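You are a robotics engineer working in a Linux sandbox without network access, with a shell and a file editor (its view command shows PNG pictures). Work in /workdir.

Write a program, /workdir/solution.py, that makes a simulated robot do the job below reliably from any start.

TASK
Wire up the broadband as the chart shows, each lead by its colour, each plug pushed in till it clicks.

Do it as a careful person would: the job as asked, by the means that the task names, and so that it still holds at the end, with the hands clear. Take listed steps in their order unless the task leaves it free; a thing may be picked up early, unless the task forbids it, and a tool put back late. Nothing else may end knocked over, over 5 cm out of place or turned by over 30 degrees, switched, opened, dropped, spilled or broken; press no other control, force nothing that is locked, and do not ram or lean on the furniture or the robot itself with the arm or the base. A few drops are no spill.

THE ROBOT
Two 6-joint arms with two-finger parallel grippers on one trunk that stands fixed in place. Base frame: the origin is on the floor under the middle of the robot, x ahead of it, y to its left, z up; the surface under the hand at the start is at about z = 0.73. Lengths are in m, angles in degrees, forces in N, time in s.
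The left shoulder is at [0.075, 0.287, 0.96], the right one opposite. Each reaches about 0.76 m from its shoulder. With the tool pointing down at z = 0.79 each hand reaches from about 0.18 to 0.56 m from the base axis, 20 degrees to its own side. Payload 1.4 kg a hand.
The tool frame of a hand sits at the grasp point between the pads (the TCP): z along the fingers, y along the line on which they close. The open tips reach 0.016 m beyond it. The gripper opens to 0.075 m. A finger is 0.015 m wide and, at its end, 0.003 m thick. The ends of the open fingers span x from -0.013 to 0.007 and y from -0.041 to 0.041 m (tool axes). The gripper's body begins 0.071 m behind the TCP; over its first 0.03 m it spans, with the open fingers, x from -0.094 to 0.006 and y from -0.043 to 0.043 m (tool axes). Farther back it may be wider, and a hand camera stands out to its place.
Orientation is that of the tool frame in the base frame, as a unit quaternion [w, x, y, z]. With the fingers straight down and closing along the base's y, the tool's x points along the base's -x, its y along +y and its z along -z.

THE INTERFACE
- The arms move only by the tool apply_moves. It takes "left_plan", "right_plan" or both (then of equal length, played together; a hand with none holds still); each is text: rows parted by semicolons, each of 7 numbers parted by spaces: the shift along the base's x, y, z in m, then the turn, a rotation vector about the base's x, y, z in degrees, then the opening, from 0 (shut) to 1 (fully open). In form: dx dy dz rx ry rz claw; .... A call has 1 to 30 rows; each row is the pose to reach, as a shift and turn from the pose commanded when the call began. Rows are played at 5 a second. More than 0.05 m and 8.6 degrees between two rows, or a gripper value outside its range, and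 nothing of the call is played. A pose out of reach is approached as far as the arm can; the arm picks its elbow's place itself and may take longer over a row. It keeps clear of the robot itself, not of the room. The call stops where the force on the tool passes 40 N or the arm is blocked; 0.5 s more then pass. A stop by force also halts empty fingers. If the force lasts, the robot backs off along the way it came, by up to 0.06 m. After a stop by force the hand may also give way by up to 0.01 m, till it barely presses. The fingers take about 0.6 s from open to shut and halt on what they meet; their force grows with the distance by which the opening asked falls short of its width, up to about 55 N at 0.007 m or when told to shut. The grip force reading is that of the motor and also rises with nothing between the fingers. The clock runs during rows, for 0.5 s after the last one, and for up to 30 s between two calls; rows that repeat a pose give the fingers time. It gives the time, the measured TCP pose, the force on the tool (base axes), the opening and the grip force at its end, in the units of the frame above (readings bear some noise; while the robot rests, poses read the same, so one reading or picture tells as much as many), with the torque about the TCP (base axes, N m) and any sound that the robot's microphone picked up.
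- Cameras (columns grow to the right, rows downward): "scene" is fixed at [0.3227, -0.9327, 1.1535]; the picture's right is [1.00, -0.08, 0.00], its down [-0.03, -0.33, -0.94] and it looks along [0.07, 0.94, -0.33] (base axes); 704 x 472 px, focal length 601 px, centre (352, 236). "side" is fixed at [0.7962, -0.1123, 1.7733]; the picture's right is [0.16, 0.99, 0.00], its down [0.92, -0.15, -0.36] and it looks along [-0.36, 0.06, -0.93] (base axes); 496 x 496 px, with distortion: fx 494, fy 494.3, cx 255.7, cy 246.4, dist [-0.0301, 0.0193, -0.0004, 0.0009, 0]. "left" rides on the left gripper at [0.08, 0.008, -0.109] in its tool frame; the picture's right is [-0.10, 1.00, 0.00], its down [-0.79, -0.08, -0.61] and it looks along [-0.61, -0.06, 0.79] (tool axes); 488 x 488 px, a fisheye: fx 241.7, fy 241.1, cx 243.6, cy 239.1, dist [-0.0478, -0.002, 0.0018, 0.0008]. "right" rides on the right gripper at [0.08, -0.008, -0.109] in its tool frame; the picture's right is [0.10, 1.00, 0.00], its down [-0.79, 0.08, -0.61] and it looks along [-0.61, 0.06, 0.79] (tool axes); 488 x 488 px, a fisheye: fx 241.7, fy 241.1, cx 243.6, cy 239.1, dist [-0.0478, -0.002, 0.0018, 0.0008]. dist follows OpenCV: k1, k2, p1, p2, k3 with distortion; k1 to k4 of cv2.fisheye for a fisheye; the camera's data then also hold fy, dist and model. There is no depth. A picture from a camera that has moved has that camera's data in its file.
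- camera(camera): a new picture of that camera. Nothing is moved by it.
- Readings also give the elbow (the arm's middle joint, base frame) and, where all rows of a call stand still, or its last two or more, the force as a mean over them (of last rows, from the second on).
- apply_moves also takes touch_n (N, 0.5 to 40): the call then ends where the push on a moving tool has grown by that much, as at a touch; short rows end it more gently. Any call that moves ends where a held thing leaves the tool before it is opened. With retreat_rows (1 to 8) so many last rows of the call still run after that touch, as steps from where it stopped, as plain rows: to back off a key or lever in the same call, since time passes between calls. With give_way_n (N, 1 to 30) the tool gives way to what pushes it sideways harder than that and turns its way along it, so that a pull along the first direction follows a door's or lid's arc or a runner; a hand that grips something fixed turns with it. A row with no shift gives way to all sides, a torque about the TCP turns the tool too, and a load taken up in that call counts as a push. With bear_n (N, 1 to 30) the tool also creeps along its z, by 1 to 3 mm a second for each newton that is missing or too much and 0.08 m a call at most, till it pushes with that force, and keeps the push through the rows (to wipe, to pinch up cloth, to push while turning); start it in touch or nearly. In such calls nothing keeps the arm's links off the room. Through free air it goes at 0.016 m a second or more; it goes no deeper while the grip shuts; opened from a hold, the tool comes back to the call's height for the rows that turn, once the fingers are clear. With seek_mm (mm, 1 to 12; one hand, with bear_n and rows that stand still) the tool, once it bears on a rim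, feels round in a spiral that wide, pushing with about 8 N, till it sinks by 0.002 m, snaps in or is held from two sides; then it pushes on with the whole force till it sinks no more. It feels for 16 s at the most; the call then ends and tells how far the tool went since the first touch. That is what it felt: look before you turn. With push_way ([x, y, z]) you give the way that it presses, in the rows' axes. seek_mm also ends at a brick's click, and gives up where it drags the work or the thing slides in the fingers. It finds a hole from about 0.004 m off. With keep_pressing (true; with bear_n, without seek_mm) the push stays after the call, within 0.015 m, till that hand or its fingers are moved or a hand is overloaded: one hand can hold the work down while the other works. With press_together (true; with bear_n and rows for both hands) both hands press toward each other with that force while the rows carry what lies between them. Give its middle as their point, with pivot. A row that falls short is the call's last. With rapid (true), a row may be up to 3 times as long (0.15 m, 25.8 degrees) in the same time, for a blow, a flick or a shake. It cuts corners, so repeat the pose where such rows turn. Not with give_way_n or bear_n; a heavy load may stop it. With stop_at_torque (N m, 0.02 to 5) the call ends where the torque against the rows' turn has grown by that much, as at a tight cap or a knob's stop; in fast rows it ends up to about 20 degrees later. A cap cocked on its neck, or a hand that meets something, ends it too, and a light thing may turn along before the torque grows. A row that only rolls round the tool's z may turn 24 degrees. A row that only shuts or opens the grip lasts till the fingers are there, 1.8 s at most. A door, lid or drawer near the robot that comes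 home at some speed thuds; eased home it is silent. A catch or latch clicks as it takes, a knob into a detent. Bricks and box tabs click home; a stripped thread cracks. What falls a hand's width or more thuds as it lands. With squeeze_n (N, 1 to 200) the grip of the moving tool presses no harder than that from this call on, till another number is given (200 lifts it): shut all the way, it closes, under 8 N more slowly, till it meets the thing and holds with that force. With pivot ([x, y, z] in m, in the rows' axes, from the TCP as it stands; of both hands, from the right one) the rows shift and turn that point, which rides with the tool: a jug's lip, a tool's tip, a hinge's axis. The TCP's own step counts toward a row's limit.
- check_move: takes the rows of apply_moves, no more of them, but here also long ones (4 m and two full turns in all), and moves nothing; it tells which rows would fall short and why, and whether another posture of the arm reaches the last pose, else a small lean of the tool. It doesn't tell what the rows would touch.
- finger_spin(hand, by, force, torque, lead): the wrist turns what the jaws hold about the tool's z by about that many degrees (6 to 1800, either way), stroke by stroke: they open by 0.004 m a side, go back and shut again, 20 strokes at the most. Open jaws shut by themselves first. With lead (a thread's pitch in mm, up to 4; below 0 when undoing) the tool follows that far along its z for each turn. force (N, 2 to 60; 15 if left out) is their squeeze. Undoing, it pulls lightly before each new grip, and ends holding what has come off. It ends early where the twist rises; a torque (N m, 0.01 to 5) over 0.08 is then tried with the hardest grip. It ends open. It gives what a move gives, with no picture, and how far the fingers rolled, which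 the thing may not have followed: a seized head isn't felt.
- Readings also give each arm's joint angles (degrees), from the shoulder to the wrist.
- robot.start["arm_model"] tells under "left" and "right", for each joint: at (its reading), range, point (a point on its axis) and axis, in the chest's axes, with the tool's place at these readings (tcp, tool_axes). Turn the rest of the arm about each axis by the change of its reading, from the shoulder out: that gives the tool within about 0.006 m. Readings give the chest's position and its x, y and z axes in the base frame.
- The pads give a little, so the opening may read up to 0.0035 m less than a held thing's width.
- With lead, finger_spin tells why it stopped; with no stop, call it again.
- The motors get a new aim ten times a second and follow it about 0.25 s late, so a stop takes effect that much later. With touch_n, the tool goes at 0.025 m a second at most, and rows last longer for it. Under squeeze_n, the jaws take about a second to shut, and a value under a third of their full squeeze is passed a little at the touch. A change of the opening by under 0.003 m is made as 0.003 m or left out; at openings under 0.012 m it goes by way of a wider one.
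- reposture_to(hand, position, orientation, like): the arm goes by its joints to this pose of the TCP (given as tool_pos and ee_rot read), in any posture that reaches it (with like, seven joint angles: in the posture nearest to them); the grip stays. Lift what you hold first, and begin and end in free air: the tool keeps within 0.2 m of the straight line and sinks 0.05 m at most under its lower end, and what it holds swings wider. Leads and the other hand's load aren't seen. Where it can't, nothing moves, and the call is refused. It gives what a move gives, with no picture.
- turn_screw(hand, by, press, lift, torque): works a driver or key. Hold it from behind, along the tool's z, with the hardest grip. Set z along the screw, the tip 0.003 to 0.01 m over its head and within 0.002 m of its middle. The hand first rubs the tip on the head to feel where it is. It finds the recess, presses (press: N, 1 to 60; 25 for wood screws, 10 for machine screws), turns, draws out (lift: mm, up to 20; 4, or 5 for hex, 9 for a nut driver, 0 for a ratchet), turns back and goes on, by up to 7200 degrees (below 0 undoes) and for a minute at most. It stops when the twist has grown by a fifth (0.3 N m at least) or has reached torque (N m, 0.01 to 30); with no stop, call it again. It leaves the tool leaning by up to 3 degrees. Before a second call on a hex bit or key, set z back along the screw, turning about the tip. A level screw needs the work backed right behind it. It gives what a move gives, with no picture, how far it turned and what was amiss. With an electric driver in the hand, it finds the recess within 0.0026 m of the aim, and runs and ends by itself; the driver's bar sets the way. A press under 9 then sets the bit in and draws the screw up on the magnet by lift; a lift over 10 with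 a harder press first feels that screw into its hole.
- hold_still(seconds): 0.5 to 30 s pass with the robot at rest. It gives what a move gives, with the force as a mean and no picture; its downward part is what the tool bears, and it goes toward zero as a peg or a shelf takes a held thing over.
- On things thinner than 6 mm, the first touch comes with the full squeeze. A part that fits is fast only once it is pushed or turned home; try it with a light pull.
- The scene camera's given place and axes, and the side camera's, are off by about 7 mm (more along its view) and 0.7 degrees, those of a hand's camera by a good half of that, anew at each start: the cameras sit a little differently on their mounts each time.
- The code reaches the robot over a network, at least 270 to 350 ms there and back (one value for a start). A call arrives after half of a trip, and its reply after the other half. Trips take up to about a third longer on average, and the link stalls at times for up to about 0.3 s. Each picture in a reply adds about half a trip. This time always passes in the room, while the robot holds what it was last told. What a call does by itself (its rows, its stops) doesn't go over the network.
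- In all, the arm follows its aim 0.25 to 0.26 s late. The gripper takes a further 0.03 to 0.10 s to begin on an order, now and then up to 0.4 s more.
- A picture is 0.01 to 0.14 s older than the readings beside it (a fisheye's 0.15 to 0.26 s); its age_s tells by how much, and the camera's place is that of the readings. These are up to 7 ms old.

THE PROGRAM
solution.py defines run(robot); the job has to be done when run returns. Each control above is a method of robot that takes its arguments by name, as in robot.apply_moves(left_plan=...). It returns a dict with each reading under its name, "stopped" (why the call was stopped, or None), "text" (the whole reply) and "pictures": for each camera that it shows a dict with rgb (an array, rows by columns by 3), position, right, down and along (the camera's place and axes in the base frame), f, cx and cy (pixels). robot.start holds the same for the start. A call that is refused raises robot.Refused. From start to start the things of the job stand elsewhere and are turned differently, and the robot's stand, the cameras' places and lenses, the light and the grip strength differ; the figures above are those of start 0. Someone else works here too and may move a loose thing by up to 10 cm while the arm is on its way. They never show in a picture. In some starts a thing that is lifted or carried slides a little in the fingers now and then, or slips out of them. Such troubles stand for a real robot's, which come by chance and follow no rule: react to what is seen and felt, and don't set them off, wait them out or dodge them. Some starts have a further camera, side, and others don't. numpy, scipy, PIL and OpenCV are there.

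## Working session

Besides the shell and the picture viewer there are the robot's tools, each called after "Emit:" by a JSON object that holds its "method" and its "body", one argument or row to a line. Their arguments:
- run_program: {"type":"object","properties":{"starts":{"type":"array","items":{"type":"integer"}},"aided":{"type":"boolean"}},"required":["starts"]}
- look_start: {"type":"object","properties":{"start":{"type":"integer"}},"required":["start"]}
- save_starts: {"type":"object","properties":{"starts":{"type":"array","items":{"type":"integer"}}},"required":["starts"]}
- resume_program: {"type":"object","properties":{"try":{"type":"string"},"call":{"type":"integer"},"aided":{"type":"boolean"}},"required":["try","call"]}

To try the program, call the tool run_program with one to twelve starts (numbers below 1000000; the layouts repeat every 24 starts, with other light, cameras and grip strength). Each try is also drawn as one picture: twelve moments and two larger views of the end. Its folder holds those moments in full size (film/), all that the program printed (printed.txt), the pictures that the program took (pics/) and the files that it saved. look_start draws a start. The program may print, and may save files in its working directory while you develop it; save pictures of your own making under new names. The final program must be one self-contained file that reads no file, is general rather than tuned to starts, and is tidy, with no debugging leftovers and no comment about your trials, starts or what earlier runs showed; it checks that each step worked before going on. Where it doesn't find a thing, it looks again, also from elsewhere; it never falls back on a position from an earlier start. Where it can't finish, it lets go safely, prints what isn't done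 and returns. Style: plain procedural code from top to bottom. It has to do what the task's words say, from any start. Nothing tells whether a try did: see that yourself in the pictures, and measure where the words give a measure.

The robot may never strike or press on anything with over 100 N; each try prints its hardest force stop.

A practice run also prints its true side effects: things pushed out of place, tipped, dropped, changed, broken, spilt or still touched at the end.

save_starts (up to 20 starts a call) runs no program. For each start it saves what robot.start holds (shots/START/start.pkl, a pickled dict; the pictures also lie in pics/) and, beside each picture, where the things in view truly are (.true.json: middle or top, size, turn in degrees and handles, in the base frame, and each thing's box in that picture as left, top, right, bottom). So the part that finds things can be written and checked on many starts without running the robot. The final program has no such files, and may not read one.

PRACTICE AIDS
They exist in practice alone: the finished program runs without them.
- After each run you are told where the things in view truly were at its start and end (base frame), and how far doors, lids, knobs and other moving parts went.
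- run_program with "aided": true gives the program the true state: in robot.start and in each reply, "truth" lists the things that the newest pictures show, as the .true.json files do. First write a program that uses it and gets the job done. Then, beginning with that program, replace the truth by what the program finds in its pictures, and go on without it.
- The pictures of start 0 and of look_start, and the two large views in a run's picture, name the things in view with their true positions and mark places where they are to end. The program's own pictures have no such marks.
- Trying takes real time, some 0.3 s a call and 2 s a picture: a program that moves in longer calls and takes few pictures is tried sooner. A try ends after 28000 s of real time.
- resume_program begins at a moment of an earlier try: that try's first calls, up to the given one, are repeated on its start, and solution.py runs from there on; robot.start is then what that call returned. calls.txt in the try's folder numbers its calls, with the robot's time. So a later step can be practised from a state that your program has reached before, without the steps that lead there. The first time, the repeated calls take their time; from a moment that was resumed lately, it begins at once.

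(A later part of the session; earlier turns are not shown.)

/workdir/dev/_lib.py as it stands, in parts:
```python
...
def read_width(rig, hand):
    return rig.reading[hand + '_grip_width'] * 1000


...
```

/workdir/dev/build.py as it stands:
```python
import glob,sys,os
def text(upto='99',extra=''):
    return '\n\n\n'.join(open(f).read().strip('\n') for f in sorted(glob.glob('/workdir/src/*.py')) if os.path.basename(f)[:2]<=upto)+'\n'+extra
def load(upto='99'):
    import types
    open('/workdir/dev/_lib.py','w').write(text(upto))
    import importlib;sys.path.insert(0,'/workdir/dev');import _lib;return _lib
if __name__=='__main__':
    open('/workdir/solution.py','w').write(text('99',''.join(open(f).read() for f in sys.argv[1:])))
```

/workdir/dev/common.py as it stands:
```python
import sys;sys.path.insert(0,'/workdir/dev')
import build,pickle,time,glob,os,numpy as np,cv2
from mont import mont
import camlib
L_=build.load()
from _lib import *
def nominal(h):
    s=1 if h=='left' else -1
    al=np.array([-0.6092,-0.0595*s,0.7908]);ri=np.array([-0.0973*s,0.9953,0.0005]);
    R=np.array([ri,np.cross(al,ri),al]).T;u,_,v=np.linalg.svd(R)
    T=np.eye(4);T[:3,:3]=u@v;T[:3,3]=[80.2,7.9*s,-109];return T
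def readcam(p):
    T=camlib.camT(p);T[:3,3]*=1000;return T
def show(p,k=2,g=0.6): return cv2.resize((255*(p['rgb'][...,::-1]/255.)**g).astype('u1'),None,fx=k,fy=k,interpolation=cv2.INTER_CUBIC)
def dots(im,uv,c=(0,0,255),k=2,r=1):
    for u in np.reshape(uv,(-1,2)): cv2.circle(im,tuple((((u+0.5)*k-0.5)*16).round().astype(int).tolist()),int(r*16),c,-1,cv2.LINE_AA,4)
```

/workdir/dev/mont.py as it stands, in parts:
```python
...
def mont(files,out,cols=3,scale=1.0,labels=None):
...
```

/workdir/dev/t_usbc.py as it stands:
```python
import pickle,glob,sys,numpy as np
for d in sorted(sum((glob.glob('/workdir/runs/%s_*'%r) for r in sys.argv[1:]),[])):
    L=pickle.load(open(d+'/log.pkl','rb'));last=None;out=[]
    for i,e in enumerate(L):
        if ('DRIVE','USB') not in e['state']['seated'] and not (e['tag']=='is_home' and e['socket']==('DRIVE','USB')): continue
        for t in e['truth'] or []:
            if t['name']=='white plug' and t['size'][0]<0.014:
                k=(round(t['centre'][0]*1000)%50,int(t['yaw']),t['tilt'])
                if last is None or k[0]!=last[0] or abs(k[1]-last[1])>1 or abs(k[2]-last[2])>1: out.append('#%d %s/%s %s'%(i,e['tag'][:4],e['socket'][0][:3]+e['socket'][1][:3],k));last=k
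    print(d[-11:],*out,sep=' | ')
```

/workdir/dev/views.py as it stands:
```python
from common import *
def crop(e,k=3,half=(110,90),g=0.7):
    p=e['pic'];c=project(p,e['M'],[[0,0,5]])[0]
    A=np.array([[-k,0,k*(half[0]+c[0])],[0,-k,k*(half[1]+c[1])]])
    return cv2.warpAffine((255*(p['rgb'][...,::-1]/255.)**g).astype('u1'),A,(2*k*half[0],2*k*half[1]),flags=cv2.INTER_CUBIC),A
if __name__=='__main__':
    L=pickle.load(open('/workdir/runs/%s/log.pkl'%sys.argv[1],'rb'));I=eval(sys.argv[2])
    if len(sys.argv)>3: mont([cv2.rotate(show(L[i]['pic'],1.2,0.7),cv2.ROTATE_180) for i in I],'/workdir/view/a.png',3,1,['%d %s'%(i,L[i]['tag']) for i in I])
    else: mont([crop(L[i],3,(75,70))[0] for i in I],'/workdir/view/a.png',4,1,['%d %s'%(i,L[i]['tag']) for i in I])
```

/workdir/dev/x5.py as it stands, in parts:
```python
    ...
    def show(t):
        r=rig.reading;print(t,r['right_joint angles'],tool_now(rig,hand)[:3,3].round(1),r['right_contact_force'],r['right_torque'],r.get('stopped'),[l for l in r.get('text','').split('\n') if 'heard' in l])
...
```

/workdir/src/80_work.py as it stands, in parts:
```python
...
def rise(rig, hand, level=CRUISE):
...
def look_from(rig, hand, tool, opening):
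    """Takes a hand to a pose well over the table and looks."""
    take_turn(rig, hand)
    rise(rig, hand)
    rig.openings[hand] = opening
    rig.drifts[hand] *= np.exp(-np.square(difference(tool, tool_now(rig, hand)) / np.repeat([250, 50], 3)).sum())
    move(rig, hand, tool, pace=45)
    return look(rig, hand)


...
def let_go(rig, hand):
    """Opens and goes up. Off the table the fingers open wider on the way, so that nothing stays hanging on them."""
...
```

View /workdir/view/a.png

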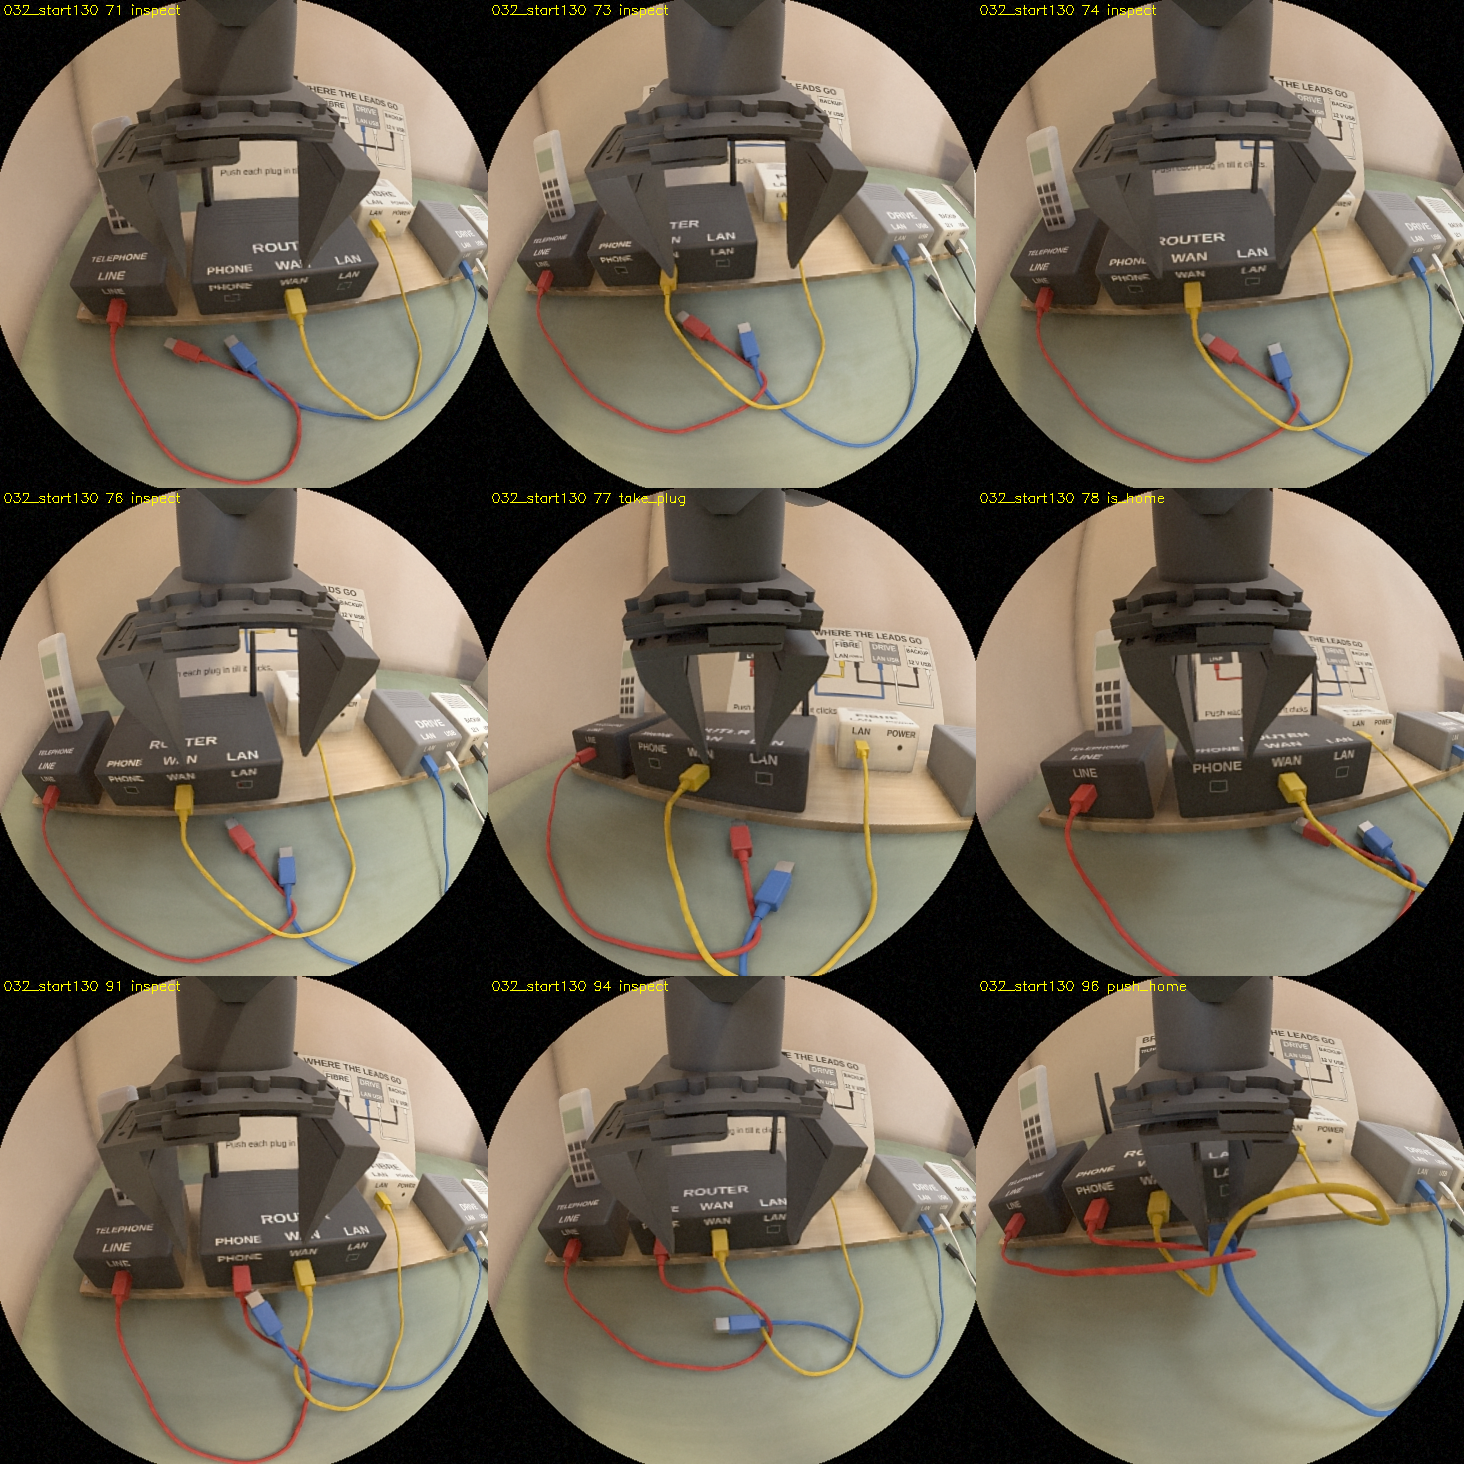

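```bash
cd /workdir; python - <<'E'
def sub(p,old,new):
    s=open(p).read();assert s.count(old)==1,(p,old);open(p,'w').write(s.replace(old,new))
w='/workdir/src/80_work.py'
sub(w,"""    rise(rig, hand)
    outcome = push_home""","""    rise(rig, hand)
    if read_width(rig, hand) < 3:
        let_go(rig, hand)
        return 'slipped'
    outcome = push_home""")
E
python dev/build.py dev/hooks.py; cat > dev/ends.py <<'E'
import sys,glob,re
for r in sys.argv[1:]:
  for d in sorted(glob.glob('/workdir/runs/%s_*'%r)):
    T=open(d+'/log.txt').read()
    e=[float(x) for x in re.findall(r'elbow (\S+)',T)]
    print(d.split('/')[-1],T.strip().split('\n')[-1],'least elbows',sorted(e)[:3],'pitches',sorted(map(int,re.findall(r'GRIP.*pitch (\d+)',T)))[-3:],'heard',set(re.findall(r'heard: ([\w, ]+)',T)),'printed:',open(d+'/printed.txt').read().strip()[:200])
E
```

```text
(no output)
```

Emit:
{"method": "run_program", "body": {
  "starts": [130,58,82,106,127,150],
  "aided": true
}}

```text
start 130: the program ran to its end; ended at 981 s after 565 calls; force stops 0; side effects: none; picture: runs/036_start130/film.png
truly, at the start (base frame, m): yellow lead middle [0.362, 0.042, 0.732]; yellow plug middle [0.459, 0.124, 0.736], turned -66.0 degrees; yellow plug middle [0.498, 0.036, 0.736], turned -66.0 degrees; blue lead middle [0.335, 0.304, 0.733]; blue plug middle [0.458, 0.323, 0.737], turned -107.0 degrees; blue plug middle [0.45, 0.229, 0.736], turned -104.0 degrees; black lead middle [0.221, -0.156, 0.727]; black plug middle [0.34, -0.121, 0.737], turned -103.0 degrees; black plug middle [0.34, -0.219, 0.736], turned -97.0 degrees; red lead middle [0.354, 0.397, 0.733]; red plug middle [0.467, 0.465, 0.736], turned -79.0 degrees; red plug middle [0.483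, 0.372, 0.736], turned -82.0 degrees; white lead middle [0.286, -0.061, 0.733]; white plug middle [0.414, -0.009, 0.735], turned -84.0 degrees; white plug middle [0.398, -0.107, 0.734], turned -87.0 degrees; thumb nut middle [0.33, -0.5, 0.741], turned -90.0 degrees
truly, at the end (base frame, m): yellow lead middle [0.488, 0.117, 0.75]; yellow plug middle [0.547, 0.215, 0.776], turned -89.0 degrees; yellow plug middle [0.649, 0.065, 0.776], turned -90.0 degrees; blue lead middle [0.447, 0.062, 0.751]; blue plug middle [0.547, 0.157, 0.776], turned -91.0 degrees; blue plug middle [0.547, -0.077, 0.776], turned -91.0 degrees; black lead middle [0.494, -0.099, 0.773]; black plug middle [0.648, 0.011, 0.776], turned -90.0 degrees; black plug middle [0.546, -0.222, 0.776], turned -90.0 degrees; red lead middle [0.467, 0.266, 0.763]; red plug middle [0.547, 0.39, 0.776], turned -90.0 degrees; red plug middle [0.547, 0.273, 0.776], turned -90.0 degrees; white lead middle [0.467, -0.167, 0.765]; white plug middle [0.545, -0.277, 0.776], turned -93.0 degrees; white plug middle [0.544, -0.133, 0.775], turned -90.0 degrees; thumb nut middle [0.33, -0.5, 0.741], turned -90.0 degrees

start 58: the program ran to its end; ended at 840 s after 504 calls; force stops 0; side effects: none; picture: runs/036_start58/film.png
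truly, at the start (base frame, m): yellow lead middle [0.362, 0.042, 0.732]; yellow plug middle [0.459, 0.124, 0.736], turned -66.0 degrees; yellow plug middle [0.498, 0.036, 0.736], turned -66.0 degrees; blue lead middle [0.335, 0.304, 0.733]; blue plug middle [0.458, 0.323, 0.737], turned -107.0 degrees; blue plug middle [0.45, 0.229, 0.736], turned -104.0 degrees; black lead middle [0.221, -0.156, 0.727]; black plug middle [0.34, -0.121, 0.737], turned -103.0 degrees; black plug middle [0.34, -0.219, 0.736], turned -97.0 degrees; red lead middle [0.354, 0.397, 0.733]; red plug middle [0.467, 0.465, 0.736], turned -79.0 degrees; red plug middle [0.483, 0.372, 0.736], turned -82.0 degrees; white lead middle [0.286, -0.061, 0.733]; white plug middle [0.414, -0.009, 0.735], turned -84.0 degrees; white plug middle [0.398, -0.107, 0.734], turned -87.0 degrees
truly, at the end (base frame, m): yellow lead middle [0.489, 0.113, 0.752]; yellow plug middle [0.547, 0.215, 0.776], turned -90.0 degrees; yellow plug middle [0.649, 0.065, 0.776], turned -90.0 degrees; blue lead middle [0.439, 0.041, 0.75]; blue plug middle [0.547, 0.157, 0.776], turned -90.0 degrees; blue plug middle [0.547, -0.077, 0.776], turned -91.0 degrees; black lead middle [0.498, -0.085, 0.765]; black plug middle [0.648, 0.011, 0.776], turned -89.0 degrees; black plug middle [0.546, -0.222, 0.776], turned -90.0 degrees; red lead middle [0.432, 0.317, 0.75]; red plug middle [0.547, 0.39, 0.776], turned -90.0 degrees; red plug middle [0.547, 0.273, 0.776], turned -89.0 degrees; white lead middle [0.453, -0.175, 0.759]; white plug middle [0.545, -0.277, 0.776], turned -92.0 degrees; white plug middle [0.544, -0.133, 0.775], turned -90.0 degrees; thumb nut middle [0.33, -0.5, 0.741], turned -90.0 degrees

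start 82: the program ran to its end; ended at 874 s after 516 calls; force stops 0; side effects: none; picture: runs/036_start82/film.png
truly, at the start (base frame, m): yellow lead middle [0.362, 0.042, 0.732]; yellow plug middle [0.459, 0.124, 0.736], turned -66.0 degrees; yellow plug middle [0.498, 0.036, 0.736], turned -66.0 degrees; blue lead middle [0.335, 0.304, 0.733]; blue plug middle [0.458, 0.323, 0.737], turned -107.0 degrees; blue plug middle [0.45, 0.229, 0.736], turned -104.0 degrees; black lead middle [0.221, -0.156, 0.727]; black plug middle [0.34, -0.121, 0.737], turned -103.0 degrees; black plug middle [0.34, -0.219, 0.736], turned -98.0 degrees; red lead middle [0.354, 0.397, 0.733]; red plug middle [0.467, 0.465, 0.736], turned -79.0 degrees; red plug middle [0.483, 0.372, 0.736], turned -82.0 degrees; white lead middle [0.286, -0.061, 0.733]; white plug middle [0.414, -0.009, 0.735], turned -84.0 degrees; white plug middle [0.397, -0.107, 0.734], turned -87.0 degrees; thumb nut middle [0.33, -0.5, 0.741], turned -90.0 degrees
truly, at the end (base frame, m): yellow lead middle [0.488, 0.119, 0.75]; yellow plug middle [0.547, 0.215, 0.776], turned -89.0 degrees; yellow plug middle [0.649, 0.065, 0.776], turned -90.0 degrees; blue lead middle [0.448, 0.068, 0.75]; blue plug middle [0.547, 0.158, 0.776], turned -92.0 degrees; blue plug middle [0.547, -0.076, 0.776], turned -92.0 degrees; black lead middle [0.496, -0.097, 0.754]; black plug middle [0.648, 0.011, 0.776], turned -90.0 degrees; black plug middle [0.546, -0.222, 0.776], turned -90.0 degrees; red lead middle [0.433, 0.312, 0.75]; red plug middle [0.547, 0.39, 0.776], turned -89.0 degrees; red plug middle [0.547, 0.273, 0.776], turned -90.0 degrees; white lead middle [0.453, -0.189,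 0.752]; white plug middle [0.546, -0.278, 0.776], turned -91.0 degrees; white plug middle [0.542, -0.128, 0.772], turned -103.0 degrees; thumb nut middle [0.33, -0.5, 0.741], turned -90.0 degrees

start 106: the program ran to its end; ended at 879 s after 526 calls; force stops 0; side effects: none; picture: runs/036_start106/film.png
truly, at the start (base frame, m): yellow lead middle [0.362, 0.042, 0.732]; yellow plug middle [0.459, 0.124, 0.736], turned -66.0 degrees; yellow plug middle [0.498, 0.036, 0.736], turned -66.0 degrees; blue lead middle [0.335, 0.304, 0.733]; blue plug middle [0.458, 0.323, 0.737], turned -107.0 degrees; blue plug middle [0.45, 0.229, 0.736], turned -104.0 degrees; black lead middle [0.221, -0.156, 0.727]; black plug middle [0.34, -0.121, 0.737], turned -103.0 degrees; black plug middle [0.34, -0.219, 0.736], turned -97.0 degrees; red lead middle [0.354, 0.397, 0.733]; red plug middle [0.467, 0.465, 0.736], turned -79.0 degrees; red plug middle [0.483, 0.372, 0.736], turned -82.0 degrees; white lead middle [0.286, -0.061, 0.733]; white plug middle [0.414, -0.009, 0.735], turned -84.0 degrees; white plug middle [0.398, -0.107, 0.734], turned -87.0 degrees; thumb nut middle [0.33, -0.5, 0.741], turned -90.0 degrees
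truly, at the end (base frame, m): yellow lead middle [0.488, 0.118, 0.75]; yellow plug middle [0.547, 0.215, 0.776], turned -90.0 degrees; yellow plug middle [0.649, 0.065, 0.776], turned -90.0 degrees; blue lead middle [0.448, 0.063, 0.752]; blue plug middle [0.547, 0.158, 0.776], turned -92.0 degrees; blue plug middle [0.547, -0.077, 0.776], turned -91.0 degrees; black lead middle [0.496, -0.098, 0.756]; black plug middle [0.647, 0.011, 0.776], turned -88.0 degrees; black plug middle [0.545, -0.222, 0.775], turned -90.0 degrees; red lead middle [0.466, 0.266, 0.763]; red plug middle [0.547, 0.39, 0.776], turned -90.0 degrees; red plug middle [0.547, 0.273, 0.776], turned -90.0 degrees; white lead middle [0.445, -0.179, 0.754]; white plug middle [0.545, -0.278, 0.777], turned 90.0 degrees; white plug middle [0.544, -0.133, 0.776], turned 90.0 degrees; thumb nut middle [0.33, -0.5, 0.741], turned -90.0 degrees

start 127: the program ran to its end; ended at 551 s after 339 calls; force stops 0; side effects: none; picture: runs/036_start127/film.png
truly, at the start (base frame, m): yellow lead middle [0.347, 0.058, 0.732]; yellow plug middle [0.475, 0.091, 0.736], turned -98.0 degrees; yellow plug middle [0.463, -0.004, 0.736], turned -98.0 degrees; blue lead middle [0.327, 0.172, 0.732]; blue plug middle [0.431, 0.252, 0.736], turned -73.0 degrees; blue plug middle [0.459, 0.16, 0.736], turned -73.0 degrees; black lead middle [0.317, -0.354, 0.732]; black plug middle [0.39, -0.247, 0.736], turned -56.0 degrees; black plug middle [0.444, -0.326, 0.736], turned -56.0 degrees; red lead middle [0.355, 0.389, 0.732]; red plug middle [0.475, 0.444, 0.736], turned -87.0 degrees; red plug middle [0.48, 0.348, 0.736], turned -87.0 degrees; white lead middle [0.366, -0.183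, 0.732]; white plug middle [0.477, -0.115, 0.735], turned -81.0 degrees; white plug middle [0.492, -0.21, 0.734], turned -81.0 degrees
truly, at the end (base frame, m): yellow lead middle [0.49, 0.061, 0.752]; yellow plug middle [0.547, 0.165, 0.776], turned -89.0 degrees; yellow plug middle [0.649, 0.015, 0.776], turned -90.0 degrees; blue lead middle [0.439, -0.012, 0.751]; blue plug middle [0.547, 0.107, 0.776], turned -90.0 degrees; blue plug middle [0.547, -0.127, 0.776], turned -90.0 degrees; black lead middle [0.494, -0.146, 0.763]; black plug middle [0.648, -0.039, 0.776], turned -90.0 degrees; black plug middle [0.546, -0.272, 0.776], turned -90.0 degrees; red lead middle [0.427, 0.278, 0.752]; red plug middle [0.547, 0.34, 0.776], turned -90.0 degrees; red plug middle [0.547, 0.223, 0.776], turned -90.0 degrees; white lead middle [0.451, -0.243, 0.756]; white plug middle [0.545, -0.328, 0.776], turned -90.0 degrees; white plug middle [0.544, -0.183, 0.776], turned -90.0 degrees; thumb nut middle [0.33, -0.55, 0.741], turned -90.0 degrees

start 150: the program ran to its end; ended at 562 s after 355 calls; force stops 0; side effects: none; picture: runs/036_start150/film.png
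truly, at the start (base frame, m): yellow lead middle [0.335, -0.032, 0.732]; yellow plug middle [0.452, 0.03, 0.736], turned -83.0 degrees; yellow plug middle [0.463, -0.065, 0.736], turned -83.0 degrees; blue lead middle [0.352, 0.162, 0.732]; blue plug middle [0.48, 0.194, 0.736], turned -97.0 degrees; blue plug middle [0.468, 0.099, 0.736], turned -97.0 degrees; black lead middle [0.29, -0.355, 0.733]; black plug middle [0.411, -0.291, 0.736], turned -81.0 degrees; black plug middle [0.409, -0.393, 0.736], turned -85.0 degrees; red lead middle [0.372, 0.345, 0.732]; red plug middle [0.503, 0.33, 0.736], turned -118.0 degrees; red plug middle [0.458, 0.245, 0.736], turned -118.0 degrees; white lead middle [0.37, -0.266, 0.732]; white plug middle [0.479, -0.19, 0.735], turned -77.0 degrees; white plug middle [0.495, -0.285, 0.734], turned -74.0 degrees
truly, at the end (base frame, m): yellow lead middle [0.489, 0.015, 0.752]; yellow plug middle [0.547, 0.115, 0.776], turned -90.0 degrees; yellow plug middle [0.649, -0.035, 0.776], turned -90.0 degrees; blue lead middle [0.439, -0.059, 0.752]; blue plug middle [0.547, 0.057, 0.776], turned -89.0 degrees; blue plug middle [0.547, -0.177, 0.776], turned -90.0 degrees; black lead middle [0.496, -0.191, 0.752]; black plug middle [0.646, -0.089, 0.776], turned -90.0 degrees; black plug middle [0.546, -0.322, 0.776], turned -90.0 degrees; red lead middle [0.428, 0.229, 0.752]; red plug middle [0.547, 0.29, 0.776], turned -90.0 degrees; red plug middle [0.547, 0.173, 0.776], turned -90.0 degrees; white lead middle [0.452, -0.286, 0.755]; white plug middle [0.545, -0.378, 0.776], turned -90.0 degrees; white plug middle [0.544, -0.233, 0.776], turned -90.0 degrees; thumb nut middle [0.33, -0.6, 0.741], turned -90.0 degrees
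```

```bash
cd /workdir; python dev/ends.py 036; dev/rep.sh 036 | cut -c1-250 | grep -v "^plain" | awk '/start130/{p=0} /start106|start82|start150/{p=1} /start127|start58/{p=0} p'; cd dev; python t_usbc.py 036 | cut -c1-700
```

```text
036_start106 [526 878s] END least elbows [44.1, 47.4, 49.6] pitches [42, 42, 48] heard {'pop, pop', 'snap'} printed: 
036_start127 [339 551s] END least elbows [41.7, 42.5, 43.9] pitches [36, 39, 48] heard {'snap'} printed: 
036_start130 [565 981s] END least elbows [44.3, 47.7, 51.2] pitches [42, 48, 48] heard {'snap'} printed: 
036_start150 [355 562s] END least elbows [43.1, 49.5, 86.5] pitches [39, 42, 48] heard {'snap'} printed: 
036_start58 [504 840s] END least elbows [46.7, 48.7, 49.5] pitches [42, 42, 48] heard {'snap'} printed: 
036_start82 [516 874s] END least elbows [43.8, 47.5, 51.9] pitches [42, 42, 48] heard {'snap'} printed: 
== 036_start106 [526 878s] END
[32 44s] survey
@32 bla/BAC #12r [-219 -288 ] -8 S g11.1/p14 -> shifted
@177 bla/FIB #49r [ -58 -230 ] 8 S g2.7/p0 off[1.36, -1.84, 4.4] -> shifted
    [194 318s] HOME? #51 USB [5.5 1.7] true-est nose [-28.39   0.82 -41
[200 328s] NOT HOME ('BACKUP', 'USB')
    [204 332s] HOME? #53 USB [9.  5.2] true-est nose [-68.44  98.83 -39
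[210 342s] NOT HOME ('DRIVE', 'USB')
[226 367s] survey
@251 bla/FIB #67r [ -73 -208 ] -1 g11.1/p48 HELD#69 s6.5 fit[-0.0, 0.2, 1.0] true[-3.6, -0.3, 2.0] P+ -> home
@280 whi/DRI #75r [ -27 -113 ] 24 S g2.0/p14 -> shifted
@325 whi/BAC #85r [ -69 -320 ] -76 g32.1/p36 off[3.03, -0.71, 14.09] -> not gripped
    [338 556s] GUESS ('DRIVE', 'LAN') [-105.  114.] 4
@334 blu/DRI #88l [-79 117 ] 16 ERR[-10.85  -1.2   -0.5 ] S g2.0/p0 -> shifted
@427 whi/BAC #112r [ -68 -322 ] -76 g14.8/p36 off[3.41, -1.11, 8.27] HELD#114 s5.9 fit[-1.0, -1.4, 0.0] true[-1.4, -2.2, -0.0] P-[14.3 -0. -0.3] 22 went [12.4 0. 3.4] n (-8.1 1.6 -1.0) tilt 0 elbow 103.0 STOP(press) P-[0 0 0] 28 went [ 0.5 -0.5 0.9] 
@465 whi/BAC #118r [ -63 -330 ] -39 g15.1/p36 P-[10.9 -0.7 1.1] 22 went [ 8.8 -0.4 2. ] n (-4.1 0.0 -1.2) tilt 3 elbow 102.5 STOP(press) P+ -> home
== 036_start150 [355 562s] END
[32 43s] survey
@218 yel/ROU #65l [-112 60 ] 7 S g2.6/p14 -> shifted
@284 red/TEL #81l [-54 355 ] 15 g14.1/p36 P+ g14.1/p36 P-[1.5 0. 0. ] 22 went [-0. 1.6 -0. ] n (10.9 0.0 0.4) tilt -1 elbow 110.0 -> home
== 036_start82 [516 874s] END
[32 42s] survey
@32 bla/BAC #12r [-220 -288 ] -8 S g10.9/p14 -> shifted
@96 whi/DRI #27r [-158 -176 ] 0 g12.0/p36 P-[10.4 -1.4 -0.2] 22 went [ 3.8 -2.1 -2.8] n (-5.8 1.2 0.0) tilt 0 elbow 91.9 STOP(press) P-[0 0 0] 28 went [ 2.1 -0.8 2.4] elbow 90.1 P+ -> home
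@187 bla/FIB #52r [ -45 -235 ] 8 S g10.9/p14 off[1.41, 0.18, 3.95] -> shifted
@202 bla/FIB #55r [ -54 -219 ] 4 S g5.5/p40 -> shifted
@271 blu/ROU #72l [-72 216 ] 54 -> put off/lost
@299 blu/ROU #80l [-72 215 ] 51 S g14.0/p28 -> shifted
@314 blu/ROU #82l [-53 207 ] 38 S g14.0/p28 -> shifted
@329 blu/ROU #84l [-49 213 ] 38 S g14.0/p28 -> shifted
@344 blu/ROU #86l [-51 222 ] 42 ERR[-0.23  3.53  2.5 ] g14.3/p36 off[0.56, 1.63, 4.63] W HELD#88 s5.9 fit[1.0, 2.6, 0.0] true[-2.0, 2.1, 1.0] P+ -> home
@369 red/ROU #94l [-62 168 ] 128 ERR[ 4.01  9.05 17.63] S g0.0/p40 -> not gripped
@382 red/ROU #96l [-39 172 ] 103 ERR[ 6.13 14.54 22.86] S g0.0/p0 -> not gripped
@393 red/ROU #98l [-74 169 ] 118 ERR[-1.06  4.48  1.38] S g2.1/p14 -> shifted
@408 red/ROU #101l [-98 112 ] 47 S g2.1/p14 -> shifted
@425 red/ROU #104l [-131 85 ] -43 S g2.3/p14 -> shifted
@441 red/ROU #106l [-130 232 ] -25 g14.0/p36 P-[15.6 1.7 0.6] 22 went [11.8 0.5 1.4] n (-5.1 -1.0 -1.3) tilt 3 elbow 106.4 STOP(press) P-[0 0 0] 28 went [0.4 0.5 0.7] elbow 106.0 STOP(press) P-[0 0 0] 28 went [ 0.2 -0. -0. ] elbow 105.6 STOP(press) P
    [508 860s] HOME? #126 USB [4.2 5.3] true-est nose [-3.42 -0.99 -0.43
36_start106 | #34 is_h/DRIUSB (44, -90, 90) | #51 is_h/BACUSB (36, 146, 93) | #84 is_h/DRIUSB (44, 90, 90)
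36_start127 | #25 is_h/DRIUSB (43, -90, 87) | #36 push/BACUSB (43, -89, 89) | #55 is_h/FIBPOW (43, -88, 91) | #91 is_h/DRIUSB (44, -90, 91)
36_start130 | #34 is_h/DRIUSB (44, -90, 90) | #64 insp/FIBPOW (43, -102, 93) | #67 push/FIBPOW (43, -100, 94) | #96 insp/FIBPOW (43, -98, 94) | #103 insp/FIBPOW (42, -91, 93) | #106 insp/FIBPOW (42, -88, 93) | #109 insp/FIBPOW (43, -87, 93) | #129 is_h/DRIUSB (44, -90, 94)
36_start150 | #25 is_h/DRIUSB (44, -90, 90)
036_start58 | #34 is_h/DRIUSB (44, -90, 91) | #96 insp/FIBPOW (44, -95, 91) | #98 insp/FIBPOW (43, -100, 90) | #106 push/FIBPOW (43, -100, 92) | #119 is_h/DRIUSB (44, -90, 92)
036_start82 | #37 is_h/DRIUSB (44, -90, 90) | #54 insp/FIBPOW (43, -109, 95) | #57 insp/FIBPOW (42, -107, 95)
```

```bash
cd /workdir; awk -F'[][ ]' '$2>=179 && $2<=191' runs/036_start106/log.txt | cut -c1-200 | sed 's/  */ /g'; echo; awk -F'[][ ]' '$2>=506' runs/036_start82/log.txt | cut -c1-200 | sed 's/  */ /g'; cd dev; python - <<'E'
from views import *
ims=[]
for run,I in (('036_start106',[49,50]),('036_start82',[52,54,126])):
    L=pickle.load(open('/workdir/runs/%s/log.pkl'%run,'rb'))
    ims+=[cv2.rotate(show(L[i]['pic'],1.0,0.7),cv2.ROTATE_180) for i in I]
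ims.insert(2,cv2.imread('../runs/036_start106/site_049.png'))
mont(ims,'/workdir/view/a.png',3,1,['106 49','106 50','site','82 52','82 54','82 126'])
E
```

```text
[179 289s] LOOK #49 inspect right marks 12 tool [ -52.76 -225.21 135.08] corr [-1.18 -0.93 -1.79 -0.46 -0.05 -0.18]
[179 289s] INSPECT #49 right True [ -58. -230.] 8 true-est nose [-2.48 1.53 -0.51] pitch/yaw [6. 2.] covers [('white', 86.5)]
[179 289s] ORDER blaL 11.3 bluR 11.3 bluL 12.1 redL 14.1 redR 14.3
[179 289s] SHIFTS 255 ('right', '[-137. -240.] 8', 15.4, array([-258.43, -170.31, 25.98]), '[-182. -193.] -17')
[180 294s] mv look_from r 4 [-82.89 -15.88 -32.91 -0.02 9.3 7.78] short [ 1.21 0.52 5.39 0.3 -0.62 0.44] F [-0.5 -0.5 0.6] w 16.0/15 g0 
[181 294s] LOOK #50 shift_plug right marks 4 tool [-136.44 -241.02 95.19] corr [ 1.99 -0.21 0.74 0.06 -0.17 -0.27]
[182 297s] mv set_astride r 4 [ -0.6 0.74 -55.53 0.32 -0.42 0.68] short [ 0.2 0.64 -3.43 0.15 0.13 0.22] F [-1. -0.4 0.7] w 16.0/15 g0 
[183 298s] mv set_astride r 2 [ 0.21 0.65 -19.53 0.15 0.13 0.22] short [-0.39 -0.35 1.07 -0.2 -0.03 -0.23] F [ 0.2 -0.2 0.8] w 16.0/15 g0 
[184 300s] mv set_astride r 4 [-0.39 -0.35 -9.49 -0.2 -0.03 -0.23] short [-1.09 -0.35 -6.29 -0.21 0.09 -0.23] F [0.1 0.4 2.4] w 16.0/15 g0 
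[185 301s] mv set_grip r 2 [0. 0. 0. 0. 0. 0.] short [-0.3 2.2 0.3 0.91 0.19 -0.04] F [ 0.6 -0.1 4. ] w 2.7/0 g50 
[185 301s] GRIP right width 2.7 pitch 0 off [ 1.36 -1.84 4.4 ]
[186 302s] mv shift_plug r 2 [-1.39 1.85 6.46 0.7 0.28 -0.27] short [-0.49 1.25 5.66 0.15 0. -0.12] F [-1. -1.2 1.6] w 2.7/0 g50 
[187 306s] mv shift_plug r 15 [-119.02 67.82 5.21 -0.55 -0.9 -0.08] short [-104.82 45.72 -9.69 8.39 21.17 0.81] F [ 20.1 -17.7 0.7] w 2.9/0 g50 
[188 310s] mv shift_plug r 13 [104.82 -45.72 9.69 -8.4 -21.16 -0.77] short [109.92 -49.22 12.09 -9.59 -22.33 -0.94] F [-1.7 -0.1 0.4] w 2.7/0 g50 ['heard: pop, pop']
[189 311s] mv shift_plug r 4 [ -0.01 -0. -18.21 0. 0. -0. ] short [-2.61 -1.3 -4.11 -0.02 0.34 -0.04] F [-0.6 -0.3 3.2] w 2.7/0 g50 
[190 313s] mv set_grip r 2 [0. 0. 0. 0. 0. 0.] short [-0.9 -0.5 1.1 -0.16 0.58 0.03] F [-0.1 0.2 1.1] w 15.6/16 g0 
[191 314s] mv let_go r 3 [-0.01 0.03 18.14 0. 0. 0. ] short [ 1.99 1.23 5.64 0.27 -0.33 -0.04] F [ 4.5 2.9 -1.9] w 15.6/16 g0 

[506 858s] LOOK #125 is_home right marks 15 tool [ -36.63 -291.76 99.57] corr [ 0.12 -0.19 0.04 -0.01 0.11 0.1 ]
[506 858s] HOME? #125 12 V [0.5 5.6] true-est nose [-0. 0. 0.42
[507 860s] mv look_from r 3 [-1.49 86.48 1.2 -0.9 0.29 -0.59] short [ 0.81 0.88 -2.4 0.07 -0.16 0.19] F [-0.7 -1.5 -0.5] w 27.6/29 g0 
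[508 860s] LOOK #126 is_home right marks 17 tool [ -39.72 -204.06 101.15] corr [-0.94 -0.03 -1.17 -0.32 -0.05 0.23]
[508 860s] HOME? #126 USB [4.2 5.3] true-est nose [-3.42 -0.99 -0.43
[509 862s] mv set_astride r 3 [ 12.36 1.13 -15.78 0.41 -0.09 -0.06] short [ 0.46 -1.47 1.42 0.12 -0.23 0.09] F [-7. -2.5 0.6] w 27.6/29 g0 
[510 863s] mv set_astride r 2 [ 0.47 -1.46 -14.67 0.12 -0.23 0.09] short [-3.73 1.44 -1.47 0.06 0.14 0.3 ] F [-0.4 0.9 0.8] w 27.6/29 g0 
[511 865s] mv set_astride r 5 [ -3.73 1.44 -12.03 0.06 0.14 0.3 ] short [-1.23 0.14 -4.93 0.09 0.25 0.19] F [-0.3 0. 1. ] w 27.6/29 g0 
[512 866s] mv set_grip r 2 [0. 0. 0. 0. 0. 0.] short [-0.5 -0.5 1. -0.34 0.24 -0.47] F [-0.5 -0.4 2. ] w 0.0/0 g38 
[512 866s] GRIP right width 0.0 pitch 36 off [1.69 0.31 2.58]
[513 868s] mv set_grip r 2 [0. 0. 0. 0. 0. 0.] short [-0.1 0.1 0.1 0.11 -0.11 0.04] F [-1.2 -0.5 1.8] w 13.0/13 g0 
[514 870s] mv let_go r 4 [-14.83 -0.28 37.25 -0.04 -0.03 0.01] short [ 1.27 1.02 6.85 0.03 -0.87 -0.19] F [ 1.8 0. -0.6] w 13.0/13 g0 
[514 870s] CHECKED True 10 10
[515 871s] mv rise r 4 [-0.11 -0.04 57.26 -0. -0. 0. ] short [ 0.99 0.06 2.86 0.11 -0.25 0.04] F [ 0. 0.7 -1.3] w 13.0/13 g0 
[516 874s] mv park r 7 [-175.94 -164.34 78.42 0.95 20.96 -0.67] short [ 0.06 -0.44 -5.08 0.19 0.74 0.54] F [ 0.2 0.4 -0.3] w 13.0/13 g0 
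[516 874s] END
```

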